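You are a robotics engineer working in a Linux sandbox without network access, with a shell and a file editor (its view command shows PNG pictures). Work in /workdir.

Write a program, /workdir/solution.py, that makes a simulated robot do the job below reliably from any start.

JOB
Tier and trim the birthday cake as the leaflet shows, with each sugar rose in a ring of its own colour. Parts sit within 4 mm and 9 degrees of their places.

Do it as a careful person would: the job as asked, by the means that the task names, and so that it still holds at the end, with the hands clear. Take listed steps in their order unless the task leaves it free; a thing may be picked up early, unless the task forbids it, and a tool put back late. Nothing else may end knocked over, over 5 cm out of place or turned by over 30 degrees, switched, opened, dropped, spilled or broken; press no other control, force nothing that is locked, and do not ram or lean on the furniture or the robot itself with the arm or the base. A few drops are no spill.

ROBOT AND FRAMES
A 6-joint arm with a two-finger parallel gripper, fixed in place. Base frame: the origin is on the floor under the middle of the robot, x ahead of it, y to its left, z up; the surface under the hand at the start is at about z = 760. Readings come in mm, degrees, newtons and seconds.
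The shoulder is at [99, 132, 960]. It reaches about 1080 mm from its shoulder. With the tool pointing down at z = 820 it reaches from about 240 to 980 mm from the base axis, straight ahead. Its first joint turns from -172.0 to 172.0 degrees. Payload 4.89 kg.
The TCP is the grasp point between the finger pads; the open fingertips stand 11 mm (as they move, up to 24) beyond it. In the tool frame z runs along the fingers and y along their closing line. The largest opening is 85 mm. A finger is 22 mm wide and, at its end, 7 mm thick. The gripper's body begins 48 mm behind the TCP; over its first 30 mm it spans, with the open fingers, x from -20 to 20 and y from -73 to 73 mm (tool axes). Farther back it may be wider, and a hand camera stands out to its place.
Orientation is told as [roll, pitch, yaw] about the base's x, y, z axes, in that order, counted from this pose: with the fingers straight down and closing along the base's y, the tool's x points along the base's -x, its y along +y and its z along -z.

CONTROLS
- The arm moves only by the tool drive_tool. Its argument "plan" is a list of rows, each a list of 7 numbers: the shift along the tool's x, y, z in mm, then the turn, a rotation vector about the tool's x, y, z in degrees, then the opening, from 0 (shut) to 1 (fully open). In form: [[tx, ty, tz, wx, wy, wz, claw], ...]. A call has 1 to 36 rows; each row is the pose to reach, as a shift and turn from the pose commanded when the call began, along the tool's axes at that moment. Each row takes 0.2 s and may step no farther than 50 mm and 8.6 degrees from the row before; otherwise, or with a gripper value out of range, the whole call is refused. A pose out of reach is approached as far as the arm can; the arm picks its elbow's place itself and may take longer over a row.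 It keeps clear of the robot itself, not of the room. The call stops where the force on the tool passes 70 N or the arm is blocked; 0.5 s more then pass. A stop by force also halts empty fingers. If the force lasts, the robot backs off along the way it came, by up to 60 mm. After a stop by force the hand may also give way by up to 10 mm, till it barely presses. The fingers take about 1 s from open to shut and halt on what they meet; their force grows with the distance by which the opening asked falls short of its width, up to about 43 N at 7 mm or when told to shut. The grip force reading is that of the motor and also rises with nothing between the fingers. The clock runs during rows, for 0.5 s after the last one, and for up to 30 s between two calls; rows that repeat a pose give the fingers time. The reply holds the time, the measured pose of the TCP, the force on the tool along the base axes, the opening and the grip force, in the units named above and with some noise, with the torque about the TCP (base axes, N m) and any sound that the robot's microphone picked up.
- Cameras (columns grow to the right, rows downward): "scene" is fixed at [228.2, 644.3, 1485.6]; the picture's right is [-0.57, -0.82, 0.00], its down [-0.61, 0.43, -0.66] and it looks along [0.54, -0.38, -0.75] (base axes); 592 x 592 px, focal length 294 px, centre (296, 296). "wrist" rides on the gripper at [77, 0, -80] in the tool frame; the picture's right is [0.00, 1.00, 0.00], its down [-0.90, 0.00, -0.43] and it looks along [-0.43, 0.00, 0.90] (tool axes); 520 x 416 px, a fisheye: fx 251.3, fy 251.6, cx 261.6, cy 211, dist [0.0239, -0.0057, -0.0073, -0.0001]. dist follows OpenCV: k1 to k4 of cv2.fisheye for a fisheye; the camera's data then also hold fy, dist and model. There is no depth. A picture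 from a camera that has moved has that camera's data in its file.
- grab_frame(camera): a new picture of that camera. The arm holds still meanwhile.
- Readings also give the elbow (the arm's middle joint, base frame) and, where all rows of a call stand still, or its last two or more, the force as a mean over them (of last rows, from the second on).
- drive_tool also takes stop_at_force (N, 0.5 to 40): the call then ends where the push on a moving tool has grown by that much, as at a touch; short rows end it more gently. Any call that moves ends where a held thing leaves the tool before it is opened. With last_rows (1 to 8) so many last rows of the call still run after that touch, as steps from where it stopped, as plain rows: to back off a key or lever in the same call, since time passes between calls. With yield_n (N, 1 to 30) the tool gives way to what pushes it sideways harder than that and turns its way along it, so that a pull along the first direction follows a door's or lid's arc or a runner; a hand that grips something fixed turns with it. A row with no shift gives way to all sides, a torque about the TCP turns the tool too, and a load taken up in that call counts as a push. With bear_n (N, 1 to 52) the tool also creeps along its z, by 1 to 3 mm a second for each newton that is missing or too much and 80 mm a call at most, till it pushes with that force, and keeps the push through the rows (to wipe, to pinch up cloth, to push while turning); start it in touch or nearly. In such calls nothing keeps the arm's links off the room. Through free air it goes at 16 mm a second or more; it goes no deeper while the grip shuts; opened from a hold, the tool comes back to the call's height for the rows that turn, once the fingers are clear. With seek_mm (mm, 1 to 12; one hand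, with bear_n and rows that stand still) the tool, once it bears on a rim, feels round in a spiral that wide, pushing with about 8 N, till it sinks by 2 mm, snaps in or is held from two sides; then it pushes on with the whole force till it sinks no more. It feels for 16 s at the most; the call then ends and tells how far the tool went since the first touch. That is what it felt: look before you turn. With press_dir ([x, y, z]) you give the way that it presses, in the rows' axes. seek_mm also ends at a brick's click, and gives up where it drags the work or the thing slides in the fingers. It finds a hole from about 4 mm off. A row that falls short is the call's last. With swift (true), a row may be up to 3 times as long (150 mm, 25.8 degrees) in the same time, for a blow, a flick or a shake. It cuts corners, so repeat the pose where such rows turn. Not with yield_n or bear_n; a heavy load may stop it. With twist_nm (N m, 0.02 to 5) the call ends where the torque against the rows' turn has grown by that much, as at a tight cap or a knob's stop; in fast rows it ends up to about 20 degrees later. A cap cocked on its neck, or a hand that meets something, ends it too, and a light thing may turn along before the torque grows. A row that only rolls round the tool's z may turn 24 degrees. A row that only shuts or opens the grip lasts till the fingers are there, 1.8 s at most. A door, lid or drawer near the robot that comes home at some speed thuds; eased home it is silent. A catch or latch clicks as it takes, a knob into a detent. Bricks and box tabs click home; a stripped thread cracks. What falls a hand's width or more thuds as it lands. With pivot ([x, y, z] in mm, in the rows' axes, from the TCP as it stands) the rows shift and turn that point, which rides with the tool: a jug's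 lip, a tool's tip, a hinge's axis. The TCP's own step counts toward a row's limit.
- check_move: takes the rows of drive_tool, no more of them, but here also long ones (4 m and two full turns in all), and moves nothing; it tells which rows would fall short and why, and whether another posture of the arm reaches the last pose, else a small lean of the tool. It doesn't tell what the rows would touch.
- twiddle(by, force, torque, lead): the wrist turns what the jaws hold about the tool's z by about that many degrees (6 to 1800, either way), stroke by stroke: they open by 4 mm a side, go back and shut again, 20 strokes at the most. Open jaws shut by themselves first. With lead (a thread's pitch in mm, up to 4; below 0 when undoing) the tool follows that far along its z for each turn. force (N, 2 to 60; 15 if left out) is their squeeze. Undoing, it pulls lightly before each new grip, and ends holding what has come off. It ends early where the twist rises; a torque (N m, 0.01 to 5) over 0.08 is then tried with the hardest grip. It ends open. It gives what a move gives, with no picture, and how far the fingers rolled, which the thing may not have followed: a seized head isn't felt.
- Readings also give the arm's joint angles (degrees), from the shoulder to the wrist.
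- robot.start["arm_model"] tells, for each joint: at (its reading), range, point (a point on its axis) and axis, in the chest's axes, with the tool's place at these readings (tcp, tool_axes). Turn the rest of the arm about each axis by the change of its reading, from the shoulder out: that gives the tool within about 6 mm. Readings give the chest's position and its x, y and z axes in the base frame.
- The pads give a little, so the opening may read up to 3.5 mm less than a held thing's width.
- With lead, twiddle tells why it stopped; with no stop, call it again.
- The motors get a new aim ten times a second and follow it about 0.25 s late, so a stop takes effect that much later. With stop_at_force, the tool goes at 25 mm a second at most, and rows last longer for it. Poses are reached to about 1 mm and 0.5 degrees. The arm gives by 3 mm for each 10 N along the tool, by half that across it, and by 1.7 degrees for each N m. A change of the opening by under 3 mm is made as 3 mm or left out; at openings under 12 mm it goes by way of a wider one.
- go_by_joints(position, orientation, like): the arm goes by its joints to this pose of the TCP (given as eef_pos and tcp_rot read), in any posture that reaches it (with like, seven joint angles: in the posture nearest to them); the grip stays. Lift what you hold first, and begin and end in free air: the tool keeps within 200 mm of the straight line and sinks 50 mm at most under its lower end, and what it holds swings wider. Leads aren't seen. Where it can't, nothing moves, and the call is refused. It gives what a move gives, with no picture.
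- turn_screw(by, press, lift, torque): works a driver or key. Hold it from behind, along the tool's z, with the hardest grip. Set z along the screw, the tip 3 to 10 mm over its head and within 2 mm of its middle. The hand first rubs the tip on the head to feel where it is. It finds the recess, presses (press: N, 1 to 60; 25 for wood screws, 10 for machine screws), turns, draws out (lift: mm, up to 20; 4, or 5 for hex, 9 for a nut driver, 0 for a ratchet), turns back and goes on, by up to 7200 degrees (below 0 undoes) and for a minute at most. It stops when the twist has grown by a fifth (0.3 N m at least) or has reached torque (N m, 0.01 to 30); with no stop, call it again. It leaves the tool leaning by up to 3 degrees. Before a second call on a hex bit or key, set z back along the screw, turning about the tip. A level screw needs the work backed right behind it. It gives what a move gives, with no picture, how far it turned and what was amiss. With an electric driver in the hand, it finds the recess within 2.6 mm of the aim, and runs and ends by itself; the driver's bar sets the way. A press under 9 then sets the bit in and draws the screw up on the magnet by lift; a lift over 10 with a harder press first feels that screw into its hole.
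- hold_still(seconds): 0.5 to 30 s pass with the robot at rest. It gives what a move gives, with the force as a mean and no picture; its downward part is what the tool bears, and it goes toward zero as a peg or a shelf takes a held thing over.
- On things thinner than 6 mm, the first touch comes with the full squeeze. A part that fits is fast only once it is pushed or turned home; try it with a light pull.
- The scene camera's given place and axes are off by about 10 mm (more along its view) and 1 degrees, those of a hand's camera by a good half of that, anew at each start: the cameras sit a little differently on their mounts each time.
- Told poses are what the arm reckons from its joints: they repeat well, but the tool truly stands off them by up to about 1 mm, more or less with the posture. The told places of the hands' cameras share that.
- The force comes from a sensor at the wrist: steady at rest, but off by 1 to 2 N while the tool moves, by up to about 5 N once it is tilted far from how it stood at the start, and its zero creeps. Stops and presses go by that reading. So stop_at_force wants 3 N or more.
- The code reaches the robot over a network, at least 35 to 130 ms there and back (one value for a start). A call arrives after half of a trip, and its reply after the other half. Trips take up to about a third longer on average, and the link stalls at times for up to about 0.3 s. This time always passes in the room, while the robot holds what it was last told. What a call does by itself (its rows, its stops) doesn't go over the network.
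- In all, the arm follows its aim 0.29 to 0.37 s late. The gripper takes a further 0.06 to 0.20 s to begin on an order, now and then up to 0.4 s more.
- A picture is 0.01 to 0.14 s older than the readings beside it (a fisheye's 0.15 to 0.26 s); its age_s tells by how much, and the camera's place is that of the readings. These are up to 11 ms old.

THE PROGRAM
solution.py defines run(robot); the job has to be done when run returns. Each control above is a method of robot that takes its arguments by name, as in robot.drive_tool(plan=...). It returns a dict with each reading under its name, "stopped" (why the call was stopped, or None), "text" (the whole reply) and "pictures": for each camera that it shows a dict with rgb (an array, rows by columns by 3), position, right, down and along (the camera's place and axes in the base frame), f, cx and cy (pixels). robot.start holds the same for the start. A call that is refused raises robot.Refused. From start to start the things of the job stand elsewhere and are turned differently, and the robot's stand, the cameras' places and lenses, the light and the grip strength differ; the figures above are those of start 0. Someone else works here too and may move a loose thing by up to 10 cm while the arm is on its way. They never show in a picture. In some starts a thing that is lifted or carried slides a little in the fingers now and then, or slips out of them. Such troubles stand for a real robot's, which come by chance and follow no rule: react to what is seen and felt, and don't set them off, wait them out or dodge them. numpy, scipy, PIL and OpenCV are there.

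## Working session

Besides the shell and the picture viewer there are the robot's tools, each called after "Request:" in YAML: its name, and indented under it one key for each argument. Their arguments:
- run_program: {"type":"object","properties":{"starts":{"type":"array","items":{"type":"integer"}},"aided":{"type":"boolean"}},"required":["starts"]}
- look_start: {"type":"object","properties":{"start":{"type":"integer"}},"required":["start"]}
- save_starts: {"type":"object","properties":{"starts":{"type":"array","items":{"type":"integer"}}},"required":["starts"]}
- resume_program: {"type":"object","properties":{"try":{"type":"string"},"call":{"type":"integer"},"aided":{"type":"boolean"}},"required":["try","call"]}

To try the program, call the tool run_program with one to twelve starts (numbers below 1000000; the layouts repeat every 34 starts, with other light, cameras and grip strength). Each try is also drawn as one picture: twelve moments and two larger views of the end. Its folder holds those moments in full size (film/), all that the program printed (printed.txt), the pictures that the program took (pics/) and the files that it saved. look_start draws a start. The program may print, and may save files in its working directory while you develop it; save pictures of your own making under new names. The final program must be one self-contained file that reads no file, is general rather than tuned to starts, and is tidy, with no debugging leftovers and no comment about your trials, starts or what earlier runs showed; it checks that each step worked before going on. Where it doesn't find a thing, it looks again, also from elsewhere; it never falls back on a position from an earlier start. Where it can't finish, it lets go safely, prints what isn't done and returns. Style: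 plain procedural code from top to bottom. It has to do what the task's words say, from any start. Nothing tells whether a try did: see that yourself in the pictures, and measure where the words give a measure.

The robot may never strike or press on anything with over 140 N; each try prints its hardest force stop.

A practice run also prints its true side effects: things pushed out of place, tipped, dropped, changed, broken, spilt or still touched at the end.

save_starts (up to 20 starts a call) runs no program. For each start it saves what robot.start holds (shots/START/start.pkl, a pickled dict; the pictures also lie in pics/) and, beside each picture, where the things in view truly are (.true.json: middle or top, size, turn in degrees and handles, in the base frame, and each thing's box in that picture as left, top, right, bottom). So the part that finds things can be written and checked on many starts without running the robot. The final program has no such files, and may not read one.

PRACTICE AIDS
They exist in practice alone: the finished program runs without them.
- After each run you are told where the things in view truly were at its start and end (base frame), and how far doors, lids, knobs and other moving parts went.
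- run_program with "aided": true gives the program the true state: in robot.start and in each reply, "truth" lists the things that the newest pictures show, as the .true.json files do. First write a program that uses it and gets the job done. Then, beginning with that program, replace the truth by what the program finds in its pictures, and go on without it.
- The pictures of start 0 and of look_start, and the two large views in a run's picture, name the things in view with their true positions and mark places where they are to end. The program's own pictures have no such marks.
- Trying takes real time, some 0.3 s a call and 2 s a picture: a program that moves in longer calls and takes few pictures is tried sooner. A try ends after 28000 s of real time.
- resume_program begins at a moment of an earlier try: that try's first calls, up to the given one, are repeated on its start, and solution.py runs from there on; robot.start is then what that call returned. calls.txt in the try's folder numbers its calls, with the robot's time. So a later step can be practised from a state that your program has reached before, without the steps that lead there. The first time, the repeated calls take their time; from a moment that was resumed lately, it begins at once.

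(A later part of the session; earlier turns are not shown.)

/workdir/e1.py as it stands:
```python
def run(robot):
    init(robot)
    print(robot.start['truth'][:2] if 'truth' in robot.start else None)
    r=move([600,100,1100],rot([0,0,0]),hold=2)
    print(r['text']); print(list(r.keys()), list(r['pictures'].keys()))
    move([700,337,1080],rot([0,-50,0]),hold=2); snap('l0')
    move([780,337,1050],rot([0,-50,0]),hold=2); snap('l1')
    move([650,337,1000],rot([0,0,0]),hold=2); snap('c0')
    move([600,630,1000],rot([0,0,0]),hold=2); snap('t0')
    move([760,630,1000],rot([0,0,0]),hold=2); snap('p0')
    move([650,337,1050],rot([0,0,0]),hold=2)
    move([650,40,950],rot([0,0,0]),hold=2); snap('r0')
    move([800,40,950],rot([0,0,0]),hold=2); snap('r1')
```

Request:
run_program:
  starts: [0]
  aided: true

```text
start 0: the program crashed; ended at 5 s after 3 calls; force stops 0; side effects: none; picture: runs/003_start0/film.png
truly, at the start (base frame, mm): bottom cake tier middle [670.0, 337.0, 803.0], turned -91.0 degrees; sugar rose middle [573.0, 130.0, 789.0], turned -91.0 degrees; sugar rose middle [526.0, 18.0, 775.0], turned 85.0 degrees; sugar rose middle [627.0, 75.0, 789.0], turned -91.0 degrees; sugar rose middle [695.0, 38.0, 784.0], turned 26.0 degrees; sugar rose middle [697.0, -34.0, 784.0], turned -76.0 degrees; sugar rose middle [571.0, -32.0, 789.0], turned -91.0 degrees; sugar rose middle [628.0, 129.0, 789.0], turned -91.0 degrees; sugar rose middle [626.0, 21.0, 789.0], turned -91.0 degrees; cake pillar middle [770.0, 710.0, 819.0], turned -91.0 degrees; cake pillar middle [769.0, 654.0, 819.0], turned -91.0 degrees; cake pillar middle [768.0, 598.0, 819.0], turned -91.0 degrees; cake pillar middle [768.0, 542.0, 819.0], turned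 -91.0 degrees; top cake tier middle [556.0, 632.0, 812.0], turned 129.0 degrees; cake bell middle [865.0, -27.0, 785.0], turned 19.0 degrees; cake candle middle [763.0, 128.0, 807.0], turned -91.0 degrees
truly, at the end (base frame, mm): bottom cake tier middle [670.0, 337.0, 803.0], turned -91.0 degrees; sugar rose middle [573.0, 130.0, 789.0], turned -91.0 degrees; sugar rose middle [526.0, 18.0, 775.0], turned 85.0 degrees; sugar rose middle [627.0, 75.0, 789.0], turned -91.0 degrees; sugar rose middle [695.0, 38.0, 784.0], turned 26.0 degrees; sugar rose middle [697.0, -34.0, 784.0], turned -76.0 degrees; sugar rose middle [628.0, 129.0, 789.0], turned -91.0 degrees; cake pillar middle [770.0, 710.0, 819.0], turned -91.0 degrees; cake pillar middle [769.0, 654.0, 819.0], turned -91.0 degrees; cake pillar middle [768.0, 598.0, 819.0], turned -91.0 degrees; cake pillar middle [768.0, 542.0, 819.0], turned -91.0 degrees; top cake tier middle [556.0, 632.0, 812.0], turned 129.0 degrees; cake bell middle [865.0, -27.0, 785.0], turned 19.0 degrees; cake candle middle [763.0, 128.0, 807.0], turned -91.0 degrees; cake candle middle [762.0, 74.0, 807.0], turned -91.0 degrees; cake candle middle [761.0, 20.0, 807.0], turned -91.0 degrees
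[{'name': 'bottom cake tier', 'centre': [670.0, 337.0, 803.0], 'size': [257.0, 259.0, 87.0], 'yaw': -91.0, 'tilt': 0, 'foot_top_z': [760.0, 847.0]}, {'name': 'sugar rose', 'centre': [573.0, 130.0, 789.0], 'size': [28.0, 28.0, 40.0], 'yaw': -91.0, 'tilt': 0, 'foot_top_z': [769.0, 810.0]}]
MOVE [ 600.  100. 1100.] -> [600.1, 99.6, 1100.3] [0.0, 0.0, 0.1] F [0.5, -0.2, 0.3] T [0.04, 0.06, -0.01] w 85.2 0.1 None
t: 2.0
eef_pos: [600.1, 99.6, 1100.3]
tcp_rot: [0.0, 0.0, 0.1]
ft_force: [0.5, -0.2, 0.3]
mean force: [0.36, 0.12, 0.1]
ft_torque: [0.04, 0.06, -0.01]
grip_width: 85.2
gripper_force: 0.1
joint angles: [-3.7, 5.8, 0.0, 90.2, 96.0, 90.0, -3.8]
elbow: [103.0, 4.0, 1383.0]
joints allow a turn about the tool's z of: [170.0, -170.0]
chest position: [0.0, 0.2, 960.0]
chest axes: [[1.0, 0.0, 0.0], [0.0, 1.0, 0.0], [0.0, 0.0, 1.0]]
['stopped', 'text', 't', 'eef_pos', 'tcp_rot', 'ft_force', 'mean force', 'ft_torque', 'grip_width', 'gripper_force', 'joint angles', 'elbow', "joints allow a turn about the tool's z of", 'chest position', 'chest axes', 'truth', 'pictures'] []
MOVE [ 700.  337. 1080.] -> [699.8, 336.9, 1079.8] [0.0, -49.7, -0.2] F [0.6, -0.2, 0.7] T [0.04, 0.13, -0.11] w 85.2 0.0 None
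Traceback (most recent call last):
  File "solution.py", line 33, in run
    move([700,337,1080],rot([0,-50,0]),hold=2); snap('l0')
                                                ~~~~^^^^^^
  File "solution.py", line 25, in snap
    pic=dict(r['pictures'][cam]); pic['eef']=r['eef_pos']; pic['rot']=r['tcp_rot']; pic['truth']=r.get('truth'); pic['w']=r['grip_width']
                                             ~^^^^^^^^^^^
KeyError: 'eef_pos'
```

```bash
cd /workdir; sed -i "s/pic\['eef'\]=r\['eef_pos'\]; pic\['rot'\]=r\['tcp_rot'\]; pic\['truth'\]=r.get('truth'); pic\['w'\]=r\['grip_width'\]/pic['truth']=r.get('truth'); r=S['r']; pic['eef']=r['eef_pos']; pic['rot']=r['tcp_rot']; pic['w']=r['grip_width']/" lib0.py; sed -i '/print(r/d' e1.py; cat lib0.py e1.py > solution.py
```

```text
(no output)
```

Request:
run_program:
  starts: [0]
  aided: true

```text
start 0: the program ran to its end; ended at 21 s after 16 calls; force stops 0; side effects: none; picture: runs/004_start0/film.png
truly, at the start (base frame, mm): bottom cake tier middle [670.0, 337.0, 803.0], turned -91.0 degrees; sugar rose middle [573.0, 130.0, 789.0], turned -91.0 degrees; sugar rose middle [526.0, 18.0, 775.0], turned 85.0 degrees; sugar rose middle [627.0, 75.0, 789.0], turned -91.0 degrees; sugar rose middle [695.0, 38.0, 784.0], turned 26.0 degrees; sugar rose middle [697.0, -34.0, 784.0], turned -76.0 degrees; sugar rose middle [571.0, -32.0, 789.0], turned -91.0 degrees; sugar rose middle [628.0, 129.0, 789.0], turned -91.0 degrees; sugar rose middle [626.0, 21.0, 789.0], turned -91.0 degrees; cake pillar middle [770.0, 710.0, 819.0], turned -91.0 degrees; cake pillar middle [769.0, 654.0, 819.0], turned -91.0 degrees; cake pillar middle [768.0, 598.0, 819.0], turned -91.0 degrees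; cake pillar middle [768.0, 542.0, 819.0], turned -91.0 degrees; top cake tier middle [556.0, 632.0, 812.0], turned 129.0 degrees; cake bell middle [865.0, -27.0, 785.0], turned 19.0 degrees; cake candle middle [763.0, 128.0, 807.0], turned -91.0 degrees
truly, at the end (base frame, mm): bottom cake tier middle [670.0, 337.0, 803.0], turned -91.0 degrees; sugar rose middle [573.0, 130.0, 789.0], turned -91.0 degrees; sugar rose middle [526.0, 18.0, 775.0], turned 85.0 degrees; sugar rose middle [627.0, 75.0, 789.0], turned -91.0 degrees; sugar rose middle [695.0, 38.0, 784.0], turned 26.0 degrees; sugar rose middle [697.0, -34.0, 784.0], turned -76.0 degrees; sugar rose middle [571.0, -32.0, 789.0], turned -91.0 degrees; sugar rose middle [628.0, 129.0, 789.0], turned -91.0 degrees; sugar rose middle [626.0, 21.0, 789.0], turned -91.0 degrees; cake pillar middle [770.0, 710.0, 819.0], turned -91.0 degrees; cake pillar middle [769.0, 654.0, 819.0], turned -91.0 degrees; cake pillar middle [768.0, 598.0, 819.0], turned -91.0 degrees; cake pillar middle [768.0, 542.0, 819.0], turned -91.0 degrees; top cake tier middle [556.0, 632.0, 812.0], turned 129.0 degrees; cake bell middle [865.0, -27.0, 785.0], turned 19.0 degrees; cake candle middle [763.0, 128.0, 807.0], turned -91.0 degrees
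MOVE [ 600.  100. 1100.] -> [600.1, 99.6, 1100.3] [0.0, 0.0, 0.1] F [0.5, -0.2, 0.3] T [0.04, 0.06, -0.01] w 85.2 0.1 None
MOVE [ 700.  337. 1080.] -> [699.8, 336.9, 1079.8] [0.0, -49.7, -0.2] F [0.6, -0.2, 0.7] T [0.04, 0.13, -0.11] w 85.2 0.0 None
MOVE [ 780.  337. 1050.] -> [779.7, 337.2, 1050.1] [0.1, -49.8, -0.2] F [0.7, 0.1, 0.4] T [0.0, 0.12, -0.14] w 85.2 0.1 None
MOVE [ 650.  337. 1000.] -> [649.9, 336.7, 1000.1] [0.1, 0.0, -0.2] F [0.9, -0.2, -0.1] T [0.06, 0.13, 0.0] w 85.2 0.1 None
MOVE [ 600.  630. 1000.] -> [599.3, 630.1, 999.5] [0.1, 0.0, -0.1] F [0.6, -0.6, -0.1] T [0.08, 0.08, 0.0] w 85.2 0.1 None
MOVE [ 760.  630. 1000.] -> [672.7, 629.3, 999.3] [0.2, -0.1, -0.1] F [-0.1, 0.4, -0.8] T [-0.07, -0.02, 0.01] w 85.2 0.1 None
MOVE [ 650.  337. 1050.] -> [562.3, 335.9, 1048.6] [0.1, -0.1, -0.1] F [0.4, 0.4, -0.2] T [-0.05, 0.08, 0.0] w 85.2 0.0 None
MOVE [650.  40. 950.] -> [563.0, 38.9, 947.7] [0.1, -0.1, -0.1] F [0.3, -0.7, -0.7] T [0.1, 0.05, 0.0] w 85.2 0.1 None
MOVE [800.  40. 950.] -> [713.2, 39.4, 947.9] [0.1, 0.0, -0.1] F [0.0, -0.6, -0.3] T [0.08, -0.01, 0.0] w 85.2 0.1 None
```

```bash
cd /workdir; ls -R runs | tail -50
```

```text
003_wrist.png

runs/004_start0:
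c0.pkl
calls.txt
film
film.png
l0.pkl
l1.pkl
p0.pkl
pics
printed.txt
r0.pkl
r1.pkl
solution.py
t0.pkl

runs/004_start0/film:
00_0s.png
01_0s.png
02_6s.png
03_6s.png
04_6s.png
05_12s.png
06_12s.png
07_19s.png
08_19s.png
09_19s.png
10_21s.png
11_21s.png

runs/004_start0/pics:
000_scene.json
000_scene.png
000_wrist.json
000_wrist.png
003_wrist.json
003_wrist.png
006_wrist.json
006_wrist.png
008_wrist.json
008_wrist.png
011_wrist.json
011_wrist.png
013_wrist.json
013_wrist.png
017_wrist.json
017_wrist.png
019_wrist.json
019_wrist.png
```

```bash
cd /workdir; cat runs/004_start0/calls.txt | cut -c1-200; cat > up.py <<'E'
import sys,pickle,cv2,numpy as np
# up.py out scale rot180 files(pkl)
out=sys.argv[1]; sc=float(sys.argv[2]); r=int(sys.argv[3]); ims=[]
for f in sys.argv[4:]:
    i=pickle.load(open(f,'rb'))['rgb'][:,:,::-1] if f.endswith('pkl') else cv2.imread(f)
    if r: i=i[::-1,::-1]
    ims.append(cv2.resize(np.ascontiguousarray(i),None,fx=sc,fy=sc,interpolation=cv2.INTER_CUBIC))
if len(ims)%2 and len(ims)>1: ims.append(ims[0]*0)
cv2.imwrite(out,ims[0] if len(ims)==1 else np.vstack([np.hstack(ims[k:k+2]) for k in range(0,len(ims),2)]))
E
cd runs/004_start0; python3 ../../up.py ../../v/a.png 3 1 l1.pkl;  python3 ../../up.py ../../v/b.png 1.7 1 c0.pkl t0.pkl r0.pkl r1.pkl
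```

```text
1 2.0 s drive_tool
2 4.5 s drive_tool
3 4.5 s grab_frame
4 6.3 s drive_tool
5 6.3 s grab_frame
6 8.9 s drive_tool
7 8.9 s grab_frame
8 11.7 s drive_tool
9 11.7 s grab_frame
10 13.2 s drive_tool
11 13.3 s grab_frame
12 16.2 s drive_tool
13 18.9 s drive_tool
14 19.0 s grab_frame
15 20.9 s drive_tool
16 20.9 s grab_frame
```

View /workdir/v/a.png

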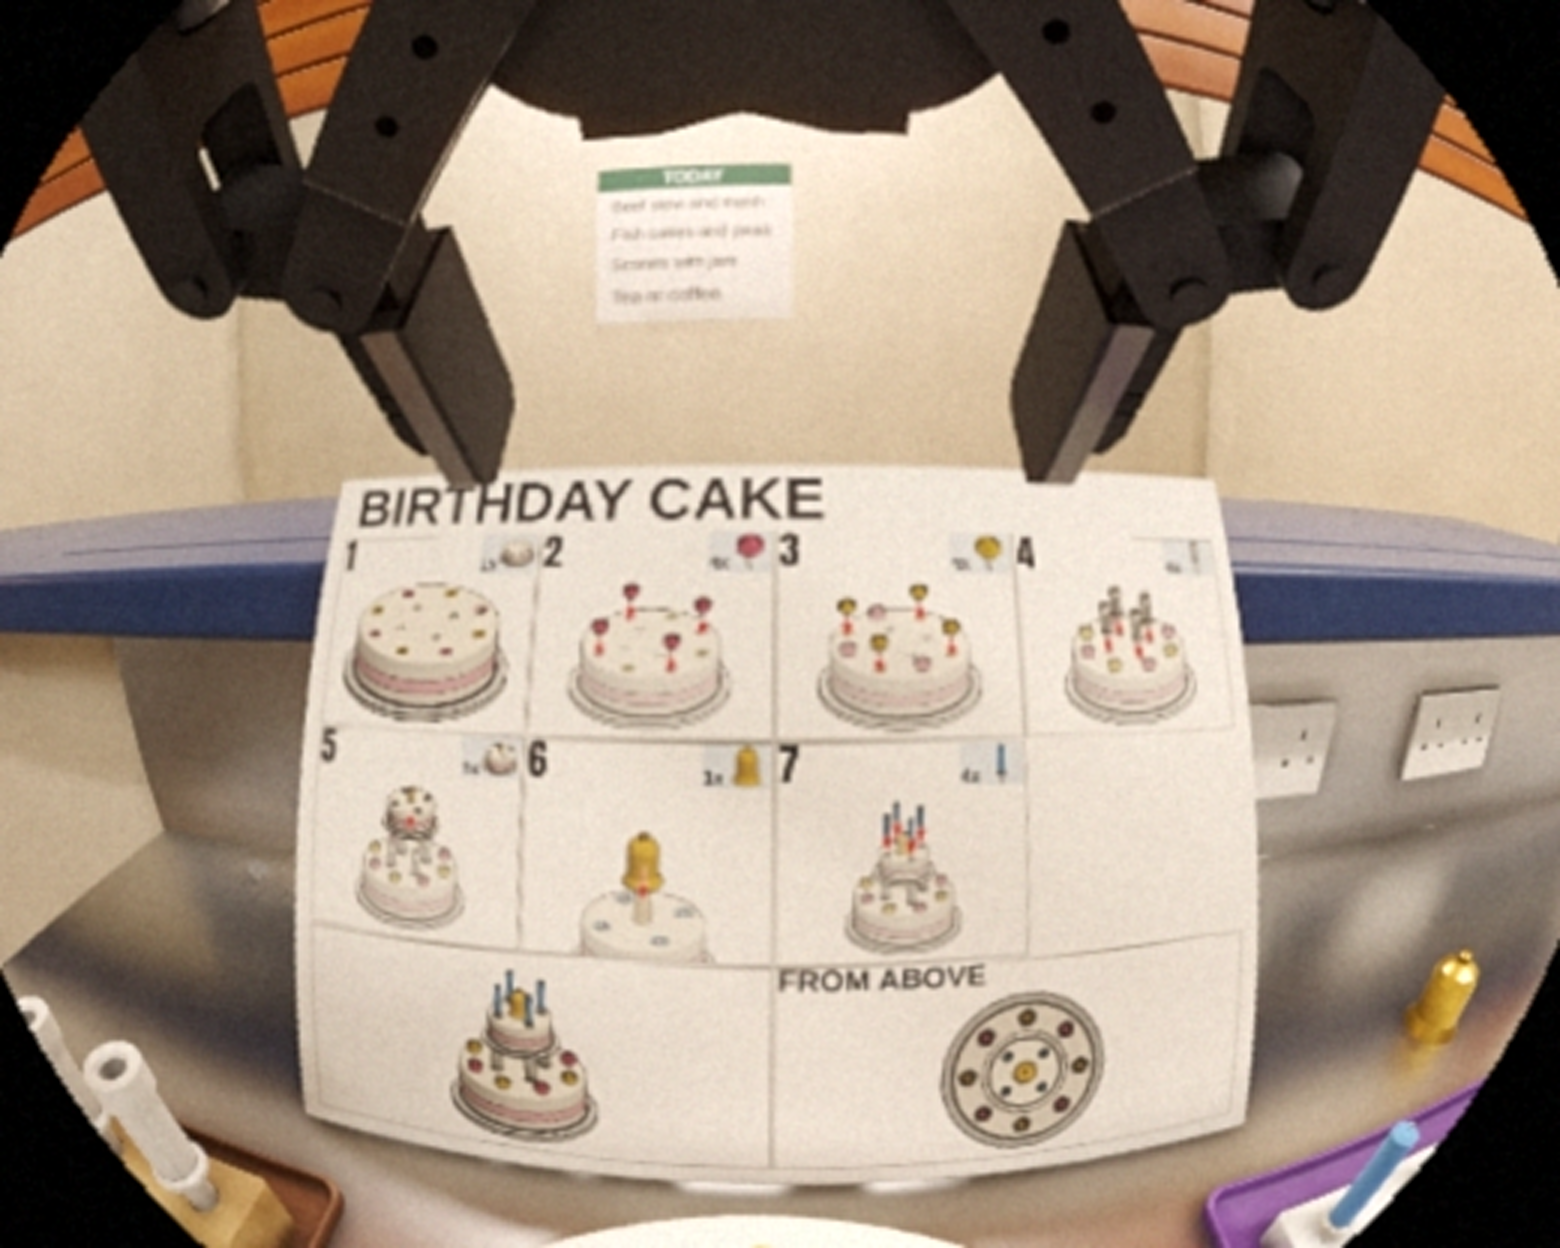

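View /workdir/v/b.png

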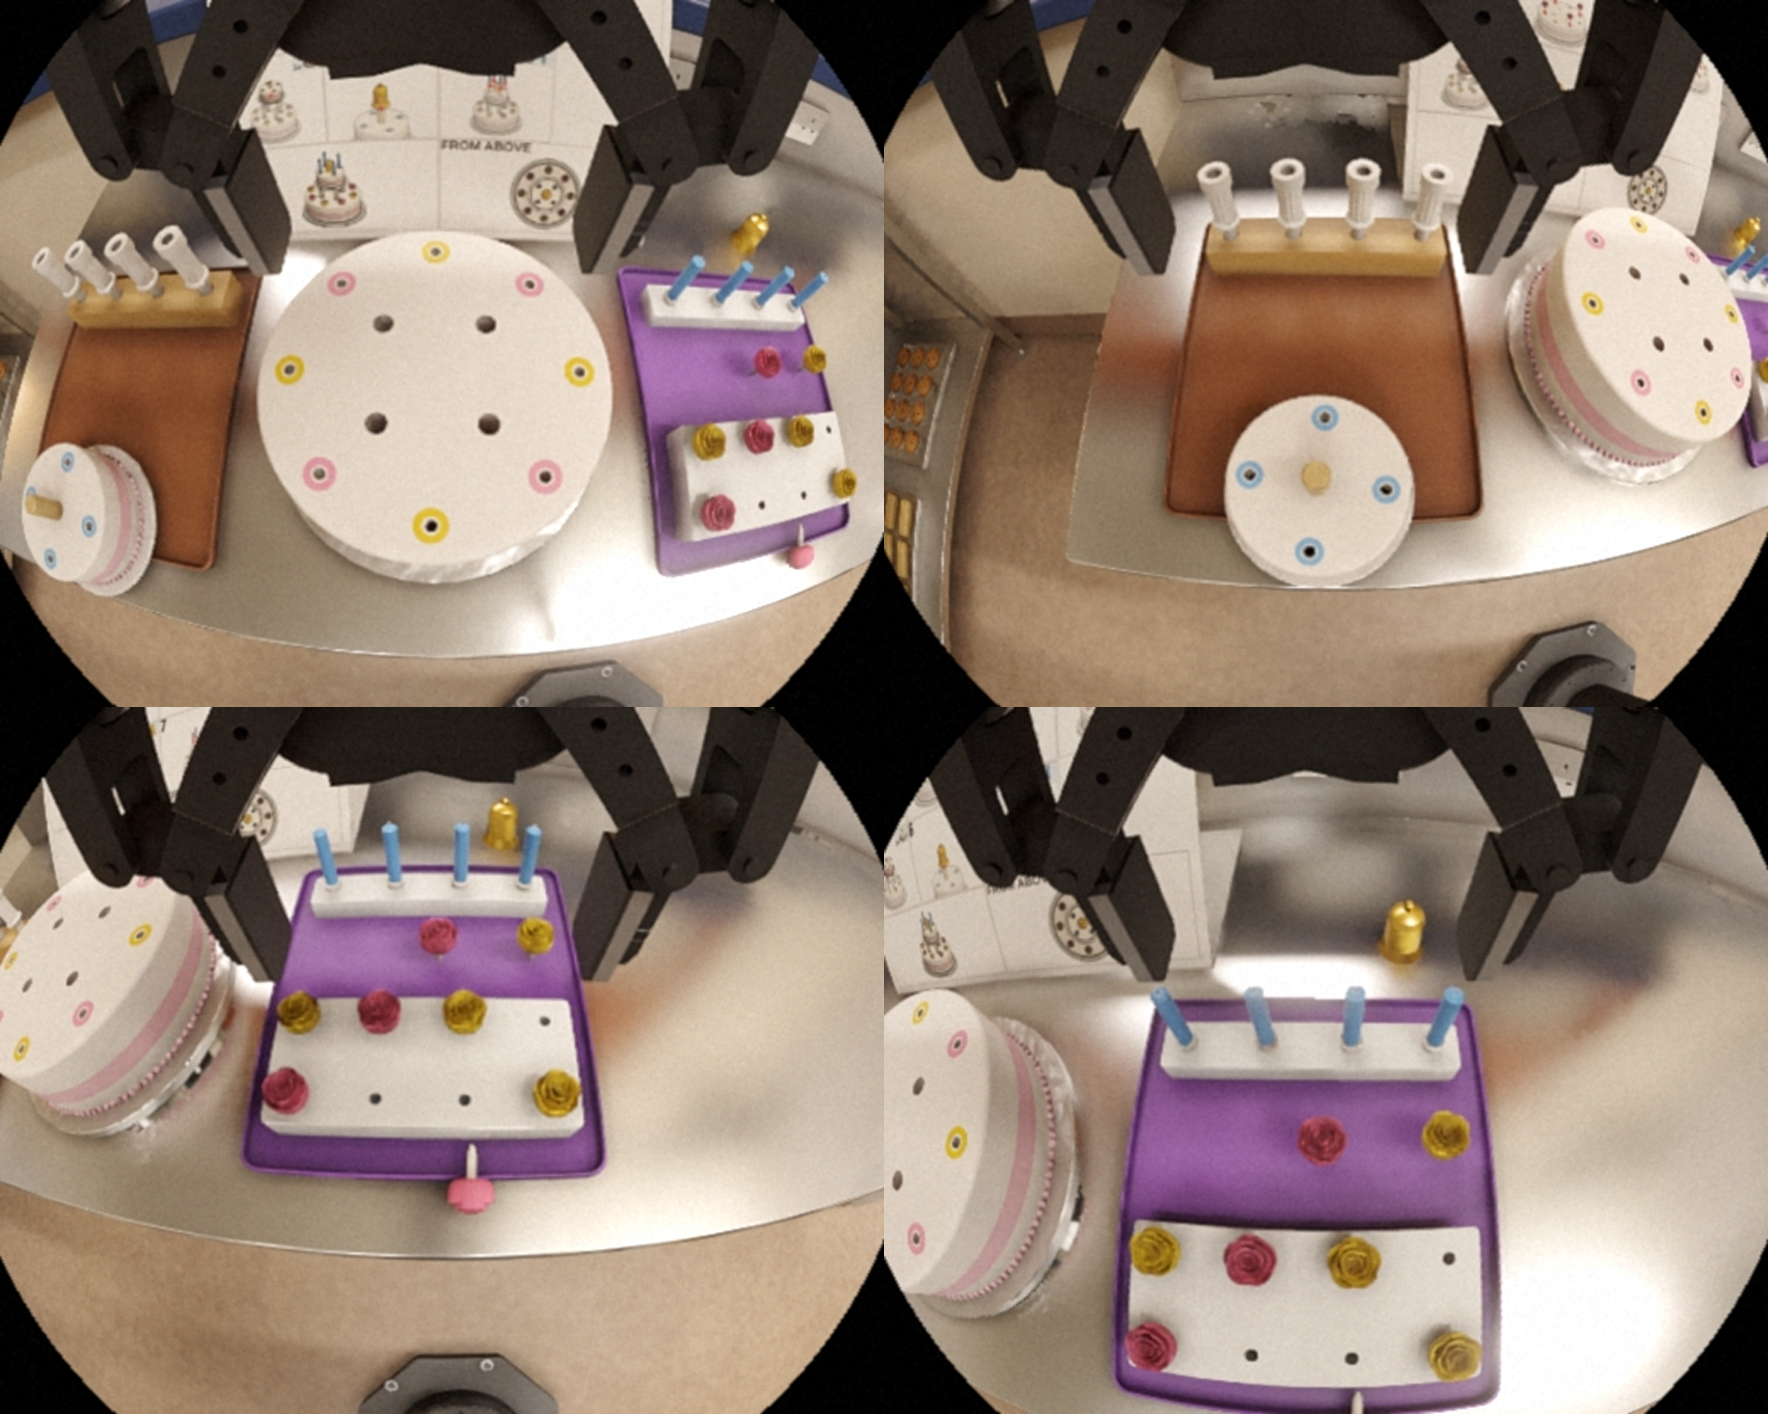

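```bash
cd /workdir; cat > lib0.py <<'E'
import numpy as np, cv2, pickle
from scipy.spatial.transform import Rotation as Rot
R0=np.diag([-1.,1.,-1.])
S={}
def rot(rpy): return Rot.from_euler('xyz',rpy,degrees=True).as_matrix()@R0
def take(r):
    S['r']=r; S['p']=np.array(r['eef_pos'],float); S['R']=rot(r['tcp_rot'])
def init(robot):
    S['robot']=robot; take(robot.start); S['g']=min(1,robot.start['grip_width']/85); S['n']=0
def move(p=None,R=None,g=None,v=40,w=8,hold=0,**kw):
    p=S['p'] if p is None else np.array(p,float); R=S['R'] if R is None else R; g=S['g'] if g is None else g
    d=S['R'].T@(p-S['p']); rv=Rot.from_matrix(S['R'].T@R).as_rotvec(degrees=True)
    n=int(max(1,np.ceil(np.linalg.norm(d)/v),np.ceil(np.linalg.norm(rv)/w)))
    if n+hold>36:
        move((p+S['p'])/2,S['R']@Rot.from_rotvec(rv/2,degrees=True).as_matrix(),g,v,w,0,**kw)
        return move(p,R,g,v,w,hold,**kw)
    rows=[[*(d*k/n),*(rv*k/n),g] for k in list(range(1,n+1))+[n]*hold]
    r=S['robot'].drive_tool(plan=[[float(a) for a in x] for x in rows],**kw)
    take(r); S['g']=g
    print('MOVE',np.round(p,1),'->',r['eef_pos'],r['tcp_rot'],'F',r.get('mean force',r['ft_force']),'T',r['ft_torque'],'w',r['grip_width'],r['gripper_force'],r['stopped'] or '')
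    return r
def snap(name,cam='wrist'):
    r=S['robot'].grab_frame(camera=cam)
    pic=dict(r['pictures'][cam]); pic['truth']=r.get('truth'); r=S['r']; pic['eef']=r['eef_pos']; pic['rot']=r['tcp_rot']; pic['w']=r['grip_width']; pic['q']=r['joint angles']
    pickle.dump(pic,open(name+'.pkl','wb'))
    return pic
E
cat > e1.py <<'E'
def run(robot):
    init(robot)
    move([750,337,1080],rot([0,-50,0]),hold=2)
    move([870,400,1010],rot([0,-55,0]),hold=2); snap('l0')
    move([830,290,950],rot([0,-45,0]),hold=2); snap('l1')
    move([600,500,1020],rot([0,-45,0]),hold=2)
    move([430,632,950],rot([0,-80,0]),hold=2)
    move([455,632,840],rot([0,-80,0]),hold=2); snap('t0'); snap('s0','scene')
    move([455,632,950],rot([0,-80,0]),hold=2)
    move([730,626,900],rot([0,-55,30]),hold=2); snap('p0')
    move([600,400,1050],rot([0,-30,0]),hold=2)
    move([560,18,1000],rot([0,0,0]),hold=2)
    move([595,18,850],rot([0,0,0]),hold=2); snap('r0')
    move([595,18,950],rot([0,0,0]),hold=2)
    move([450,30,950],rot([0,-80,0]),hold=2)
    move([520,30,870],rot([0,-75,0]),hold=2); snap('r1')
    move([520,30,950],rot([0,-75,0]),hold=2)
    move([730,0,880],rot([0,-45,0]),hold=2); snap('r2')
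    move([880,-27,860],rot([0,-25,0]),hold=2); snap('b0')
    move([700,0,1000],rot([0,0,0]),hold=2)
    move([660,337,950],rot([0,0,0]),hold=2)
    move([670,337,885],rot([0,0,0]),hold=2); snap('c0')
    for g in (0.6,0.3,0.0):
        move(g=g,hold=4); snap('g%d'%(g*10))
E
cat lib0.py e1.py > solution.py
```

```text
(no output)
```

Request:
run_program:
  starts: [0]

```text
start 0: the program ran to its end; ended at 51 s after 36 calls; force stops 0; side effects: none; picture: runs/005_start0/film.png
truly, at the start (base frame, mm): bottom cake tier middle [670.0, 337.0, 803.0], turned -91.0 degrees; sugar rose middle [573.0, 130.0, 789.0], turned -91.0 degrees; sugar rose middle [526.0, 18.0, 775.0], turned 85.0 degrees; sugar rose middle [627.0, 75.0, 789.0], turned -91.0 degrees; sugar rose middle [695.0, 38.0, 784.0], turned 26.0 degrees; sugar rose middle [697.0, -34.0, 784.0], turned -76.0 degrees; sugar rose middle [571.0, -32.0, 789.0], turned -91.0 degrees; sugar rose middle [628.0, 129.0, 789.0], turned -91.0 degrees; sugar rose middle [626.0, 21.0, 789.0], turned -91.0 degrees; cake pillar middle [770.0, 710.0, 819.0], turned -91.0 degrees; cake pillar middle [769.0, 654.0, 819.0], turned -91.0 degrees; cake pillar middle [768.0, 598.0, 819.0], turned -91.0 degrees; cake pillar middle [768.0, 542.0, 819.0], turned -91.0 degrees; top cake tier middle [556.0, 632.0, 812.0], turned 129.0 degrees; cake bell middle [865.0, -27.0, 785.0], turned 19.0 degrees; cake candle middle [763.0, 128.0, 807.0], turned -91.0 degrees
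truly, at the end (base frame, mm): bottom cake tier middle [670.0, 337.0, 803.0], turned -91.0 degrees; sugar rose middle [573.0, 130.0, 789.0], turned -91.0 degrees; sugar rose middle [526.0, 18.0, 775.0], turned 85.0 degrees; sugar rose middle [627.0, 75.0, 789.0], turned -91.0 degrees; sugar rose middle [695.0, 38.0, 784.0], turned 26.0 degrees; sugar rose middle [697.0, -34.0, 784.0], turned -76.0 degrees; sugar rose middle [571.0, -32.0, 789.0], turned -91.0 degrees; sugar rose middle [628.0, 129.0, 789.0], turned -91.0 degrees; sugar rose middle [626.0, 21.0, 789.0], turned -91.0 degrees; cake pillar middle [770.0, 710.0, 819.0], turned -91.0 degrees; cake pillar middle [769.0, 654.0, 819.0], turned -91.0 degrees; cake pillar middle [768.0, 598.0, 819.0], turned -91.0 degrees; cake pillar middle [768.0, 542.0, 819.0], turned -91.0 degrees; top cake tier middle [556.0, 632.0, 812.0], turned 129.0 degrees; cake bell middle [865.0, -27.0, 785.0], turned 19.0 degrees; cake candle middle [763.0, 128.0, 807.0], turned -91.0 degrees
, 289.8, 949.6] [0.1, -44.9, 0.1] F [0.67, -0.43, 0.1] T [0.02, 0.13, -0.1] w 85.2 0.0 
MOVE [ 600.  500. 1020.] -> [599.5, 500.2, 1019.5] [0.0, -45.1, 0.1] F [0.54, -0.31, 0.08] T [0.08, 0.12, -0.06] w 85.2 0.0 
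MOVE [430. 632. 950.] -> [431.1, 633.0, 950.8] [-0.3, -79.8, -0.1] F [0.12, -1.03, 1.07] T [0.05, 0.06, -0.06] w 85.2 0.0 
MOVE [455. 632. 840.] -> [455.1, 631.7, 839.6] [-0.1, -79.8, 0.2] F [0.59, -1.01, 0.33] T [0.05, 0.05, -0.02] w 85.2 0.0 
MOVE [455. 632. 950.] -> [454.5, 632.1, 950.2] [0.2, -80.5, 0.0] F [1.44, -1.16, 0.27] T [0.06, 0.03, -0.01] w 85.2 0.0 
MOVE [730. 626. 900.] -> [729.5, 625.2, 899.1] [0.2, -54.8, 29.8] F [0.81, 0.32, -0.71] T [-0.01, -0.02, -0.1] w 85.2 0.0 
MOVE [ 600.  400. 1050.] -> [600.0, 400.5, 1050.0] [0.0, -30.0, 0.2] F [0.21, -0.5, -0.15] T [0.0, 0.07, -0.1] w 85.2 0.0 
MOVE [ 560.   18. 1000.] -> [558.6, 18.3, 1000.0] [0.2, -0.1, 0.0] F [0.48, -1.63, -0.24] T [0.17, 0.13, 0.0] w 85.2 0.0 
MOVE [595.  18. 850.] -> [594.7, 17.6, 849.6] [-0.1, -0.1, 0.0] F [0.83, -0.53, -0.25] T [0.08, 0.07, 0.01] w 85.2 0.0 
MOVE [595.  18. 950.] -> [595.4, 18.1, 950.2] [-0.1, -0.1, 0.0] F [0.19, -0.06, 0.14] T [0.08, 0.07, -0.01] w 85.2 0.0 
MOVE [450.  30. 950.] -> [497.6, 26.1, 950.8] [-0.3, -53.8, 0.1] F [1.0, 0.0, 0.9] T [0.03, 0.18, -0.14] w 85.2 0.1 
MOVE [520.  30. 870.] -> [497.8, 26.2, 949.8] [-0.3, -53.9, 0.1] F [1.4, -0.5, 0.3] T [0.07, 0.15, -0.07] w 85.2 0.1 
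MOVE [520.  30. 950.] -> [497.8, 26.1, 949.8] [-0.3, -53.9, 0.1] F [1.5, -0.5, 0.6] T [0.08, 0.21, -0.07] w 85.2 0.2 
MOVE [730.   0. 880.] -> [729.7, 0.5, 880.0] [0.1, -45.1, -0.2] F [1.57, -0.49, -0.08] T [0.05, 0.1, -0.07] w 85.2 0.1 
MOVE [880. -27. 860.] -> [880.2, -27.7, 860.5] [0.3, -25.0, -0.3] F [1.59, 0.14, -0.43] T [-0.05, 0.1, -0.08] w 85.2 0.0 
MOVE [ 700.    0. 1000.] -> [699.8, -0.0, 999.7] [-0.2, 0.0, 0.1] F [-0.56, 0.27, 0.1] T [0.0, 0.09, 0.0] w 85.2 0.1 
MOVE [660. 337. 950.] -> [659.4, 337.3, 950.1] [-0.2, 0.0, 0.1] F [0.71, -0.01, -0.2] T [0.08, 0.04, 0.0] w 85.2 0.0 
MOVE [670. 337. 885.] -> [670.0, 337.1, 884.9] [0.2, -0.1, 0.1] F [0.9, 0.15, 0.1] T [-0.05, 0.09, 0.02] w 85.2 0.0 
MOVE [670.  337.1 884.9] -> [670.0, 337.1, 885.0] [0.2, -0.1, 0.1] F [0.34, 0.35, 0.69] T [-0.04, 0.09, 0.02] w 51.2 0.1 
MOVE [670.  337.1 885. ] -> [670.0, 337.1, 884.9] [0.2, -0.1, 0.1] F [0.32, 0.33, 0.7] T [-0.02, 0.07, 0.02] w 25.2 0.1 
MOVE [670.  337.1 884.9] -> [670.0, 337.1, 884.9] [0.2, -0.1, 0.1] F [0.31, 0.34, 0.67] T [-0.06, 0.08, 0.01] w 0.0 31.5
```

```bash
cd /workdir/runs/005_start0; python3 ../../up.py ../../v/a.png 1.8 1 l0.pkl l1.pkl t0.pkl p0.pkl;  python3 ../../up.py ../../v/b.png 1.8 1 r0.pkl r2.pkl b0.pkl g3.pkl
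```

```text
(no output)
```

View /workdir/v/a.png

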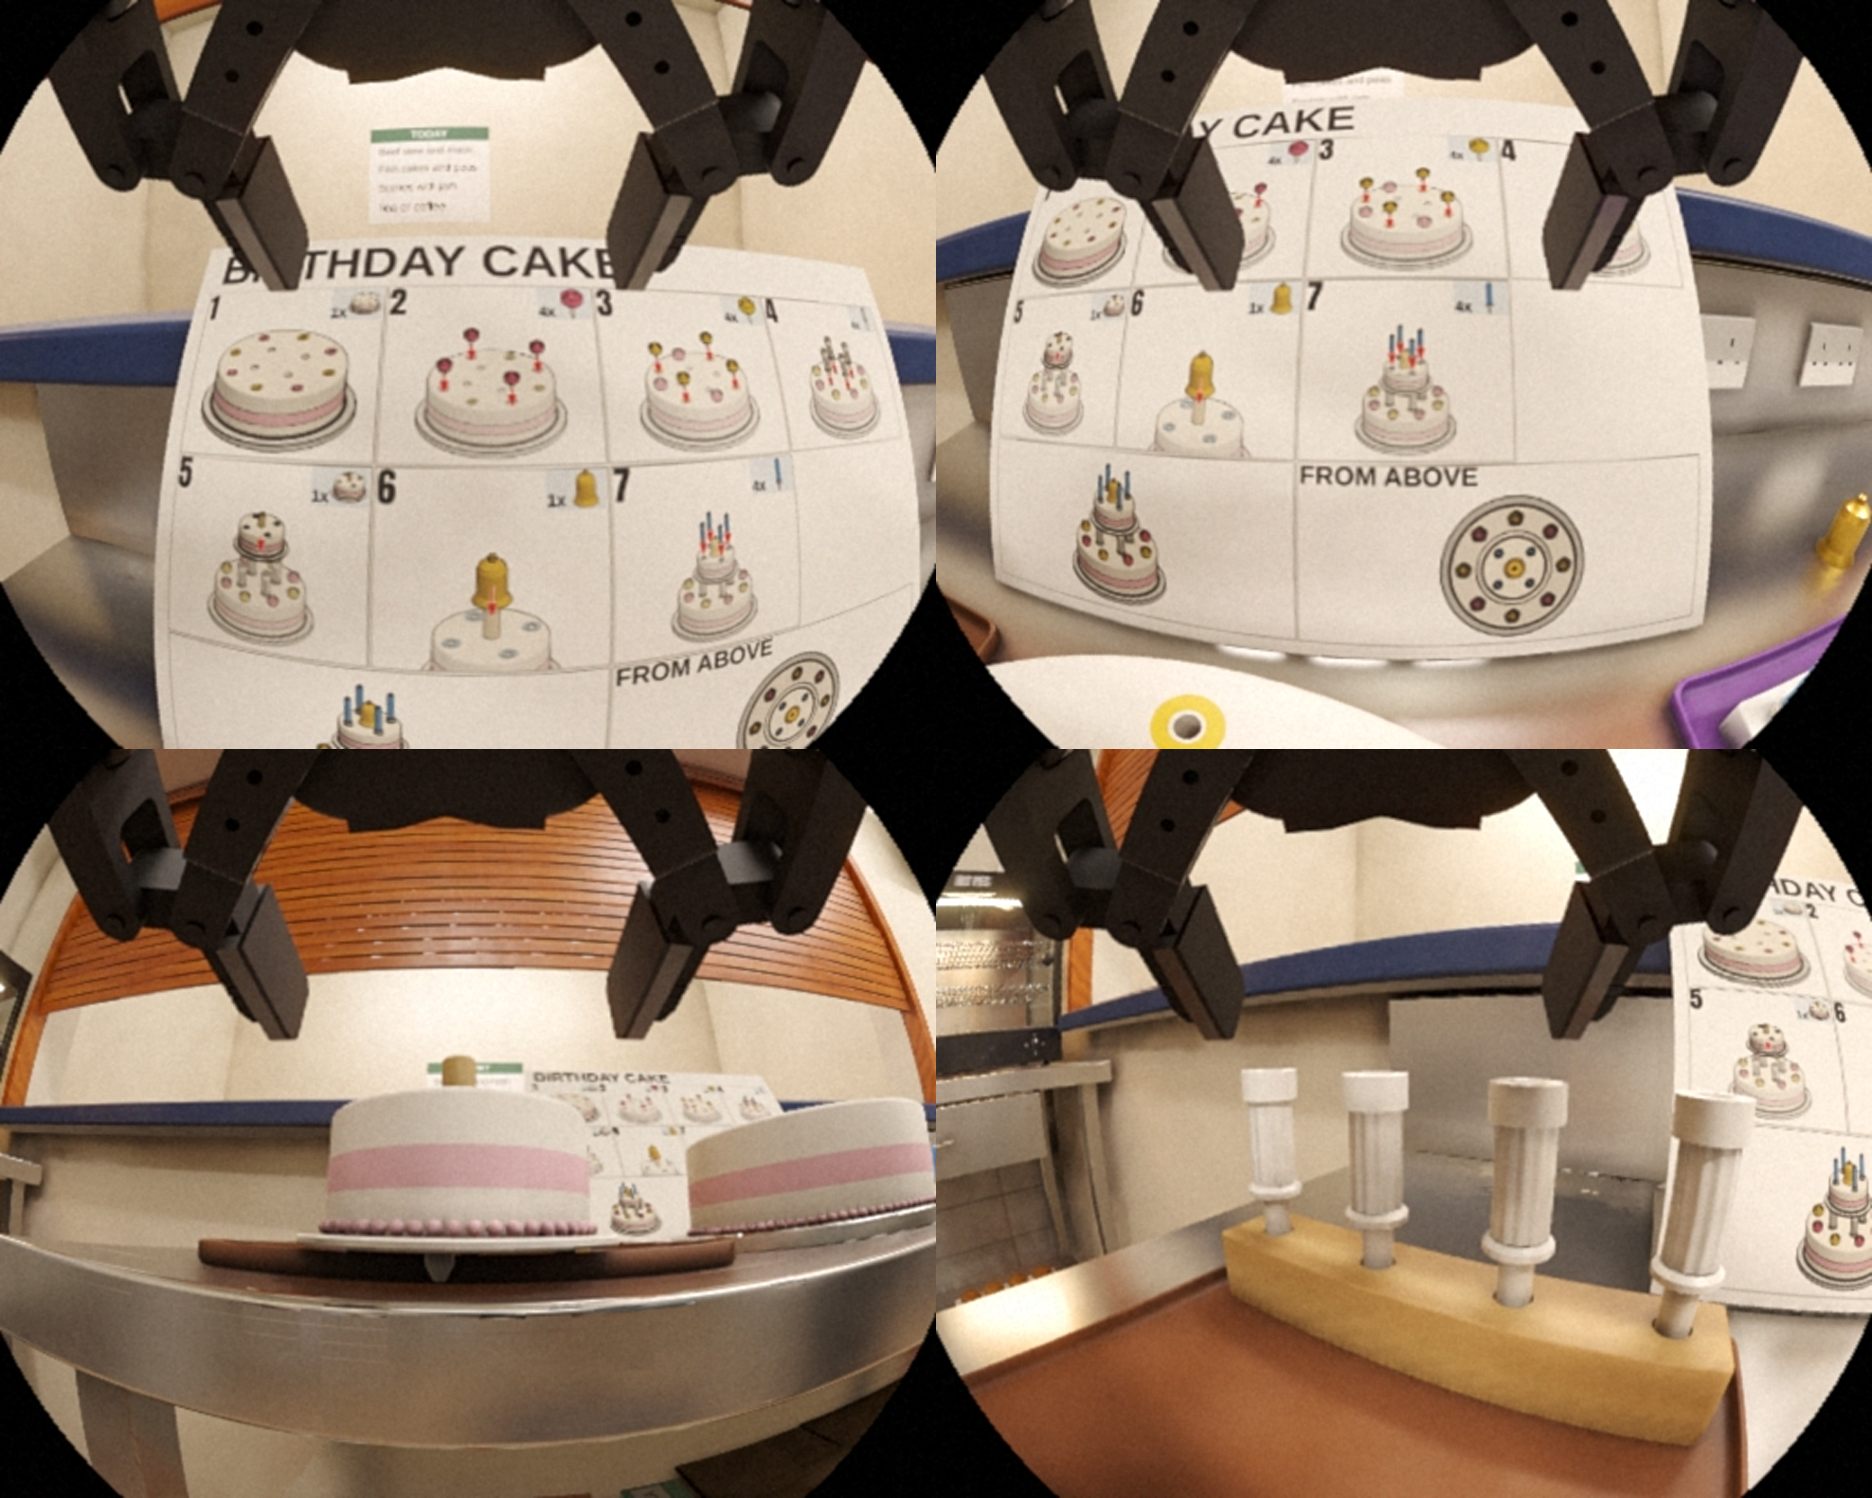

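View /workdir/v/b.png

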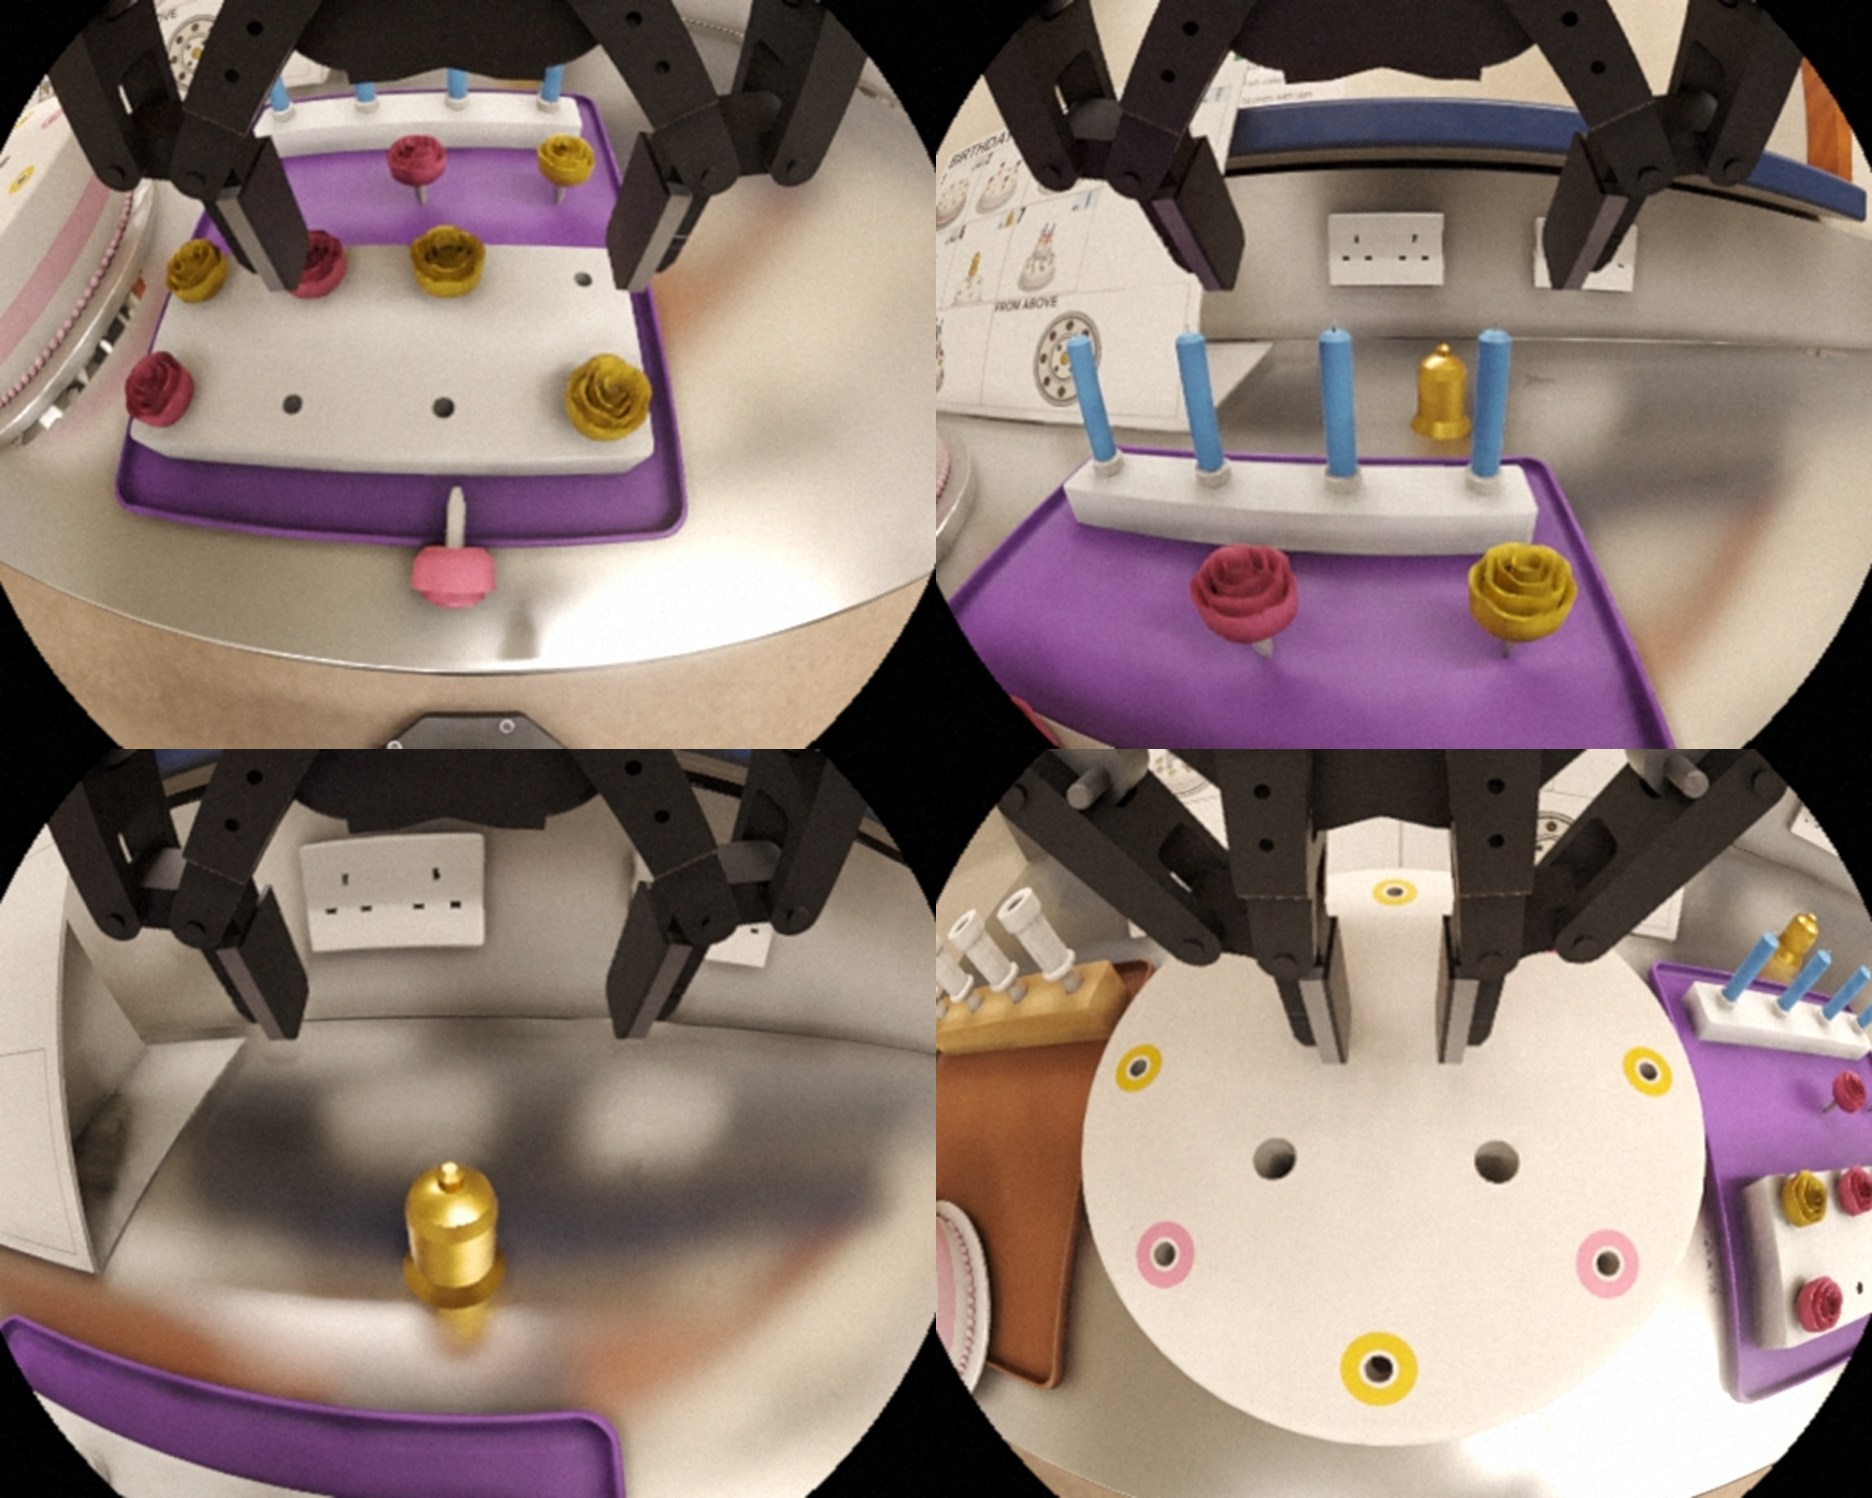

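```bash
cd /workdir; cat > e1.py <<'E'
def aim(target,rpy,dist,up=0):
    R=rot(rpy); c=np.array([77,0,-80.]); a=np.array([-np.sin(np.radians(25.5-up)),0,np.cos(np.radians(25.5-up))])
    return np.array(target)-R@(c+a*dist),R
def run(robot):
    init(robot)
    move([640,337,1050],rot([0,0,0]),hold=2)
    C=[670,337,847]
    for k,(rpy,d) in enumerate([([0,20,0],220),([0,10,80],220),([0,-20,60],230),([0,-25,0],230),([0,-20,-60],230),([0,10,-80],220),([0,0,-130],230),([30,10,0],230),([-30,10,0],230),([0,10,0],300)]):
        p,R=aim(C,rpy,d,10); move(p,R,hold=2); snap('k%d'%k)
    move([600,632,1000],rot([0,0,0]),hold=2); snap('t1')
    p,R=aim([556,632,830],[0,0,70],180,10); move(p,R,hold=2); snap('t2')
    p,R=aim([556,632,830],[0,-20,0],180,10); move(p,R,hold=2); snap('t3')
    p,R=aim([769,626,872],[0,-30,30],170,0); move(p,R,hold=2); snap('p1')
    p,R=aim([769,626,872],[0,-40,70],170,0); move(p,R,hold=2); snap('p2')
    move([600,337,1050],rot([0,0,0]),hold=2)
    move([600,-100,1000],rot([0,-30,60]),hold=2)
    move([690,-50,880],rot([0,-65,80]),hold=2); snap('r3')
    move([850,-80,880],rot([0,-65,60]),hold=2); snap('r4')
    move([700,-100,1050],rot([0,-50,0]),hold=2); snap('e0')
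    move([700,100,1050],rot([0,-50,30]),hold=2); snap('e1'); snap('s1','scene')
E
cat lib0.py e1.py > solution.py
```

```text
(no output)
```

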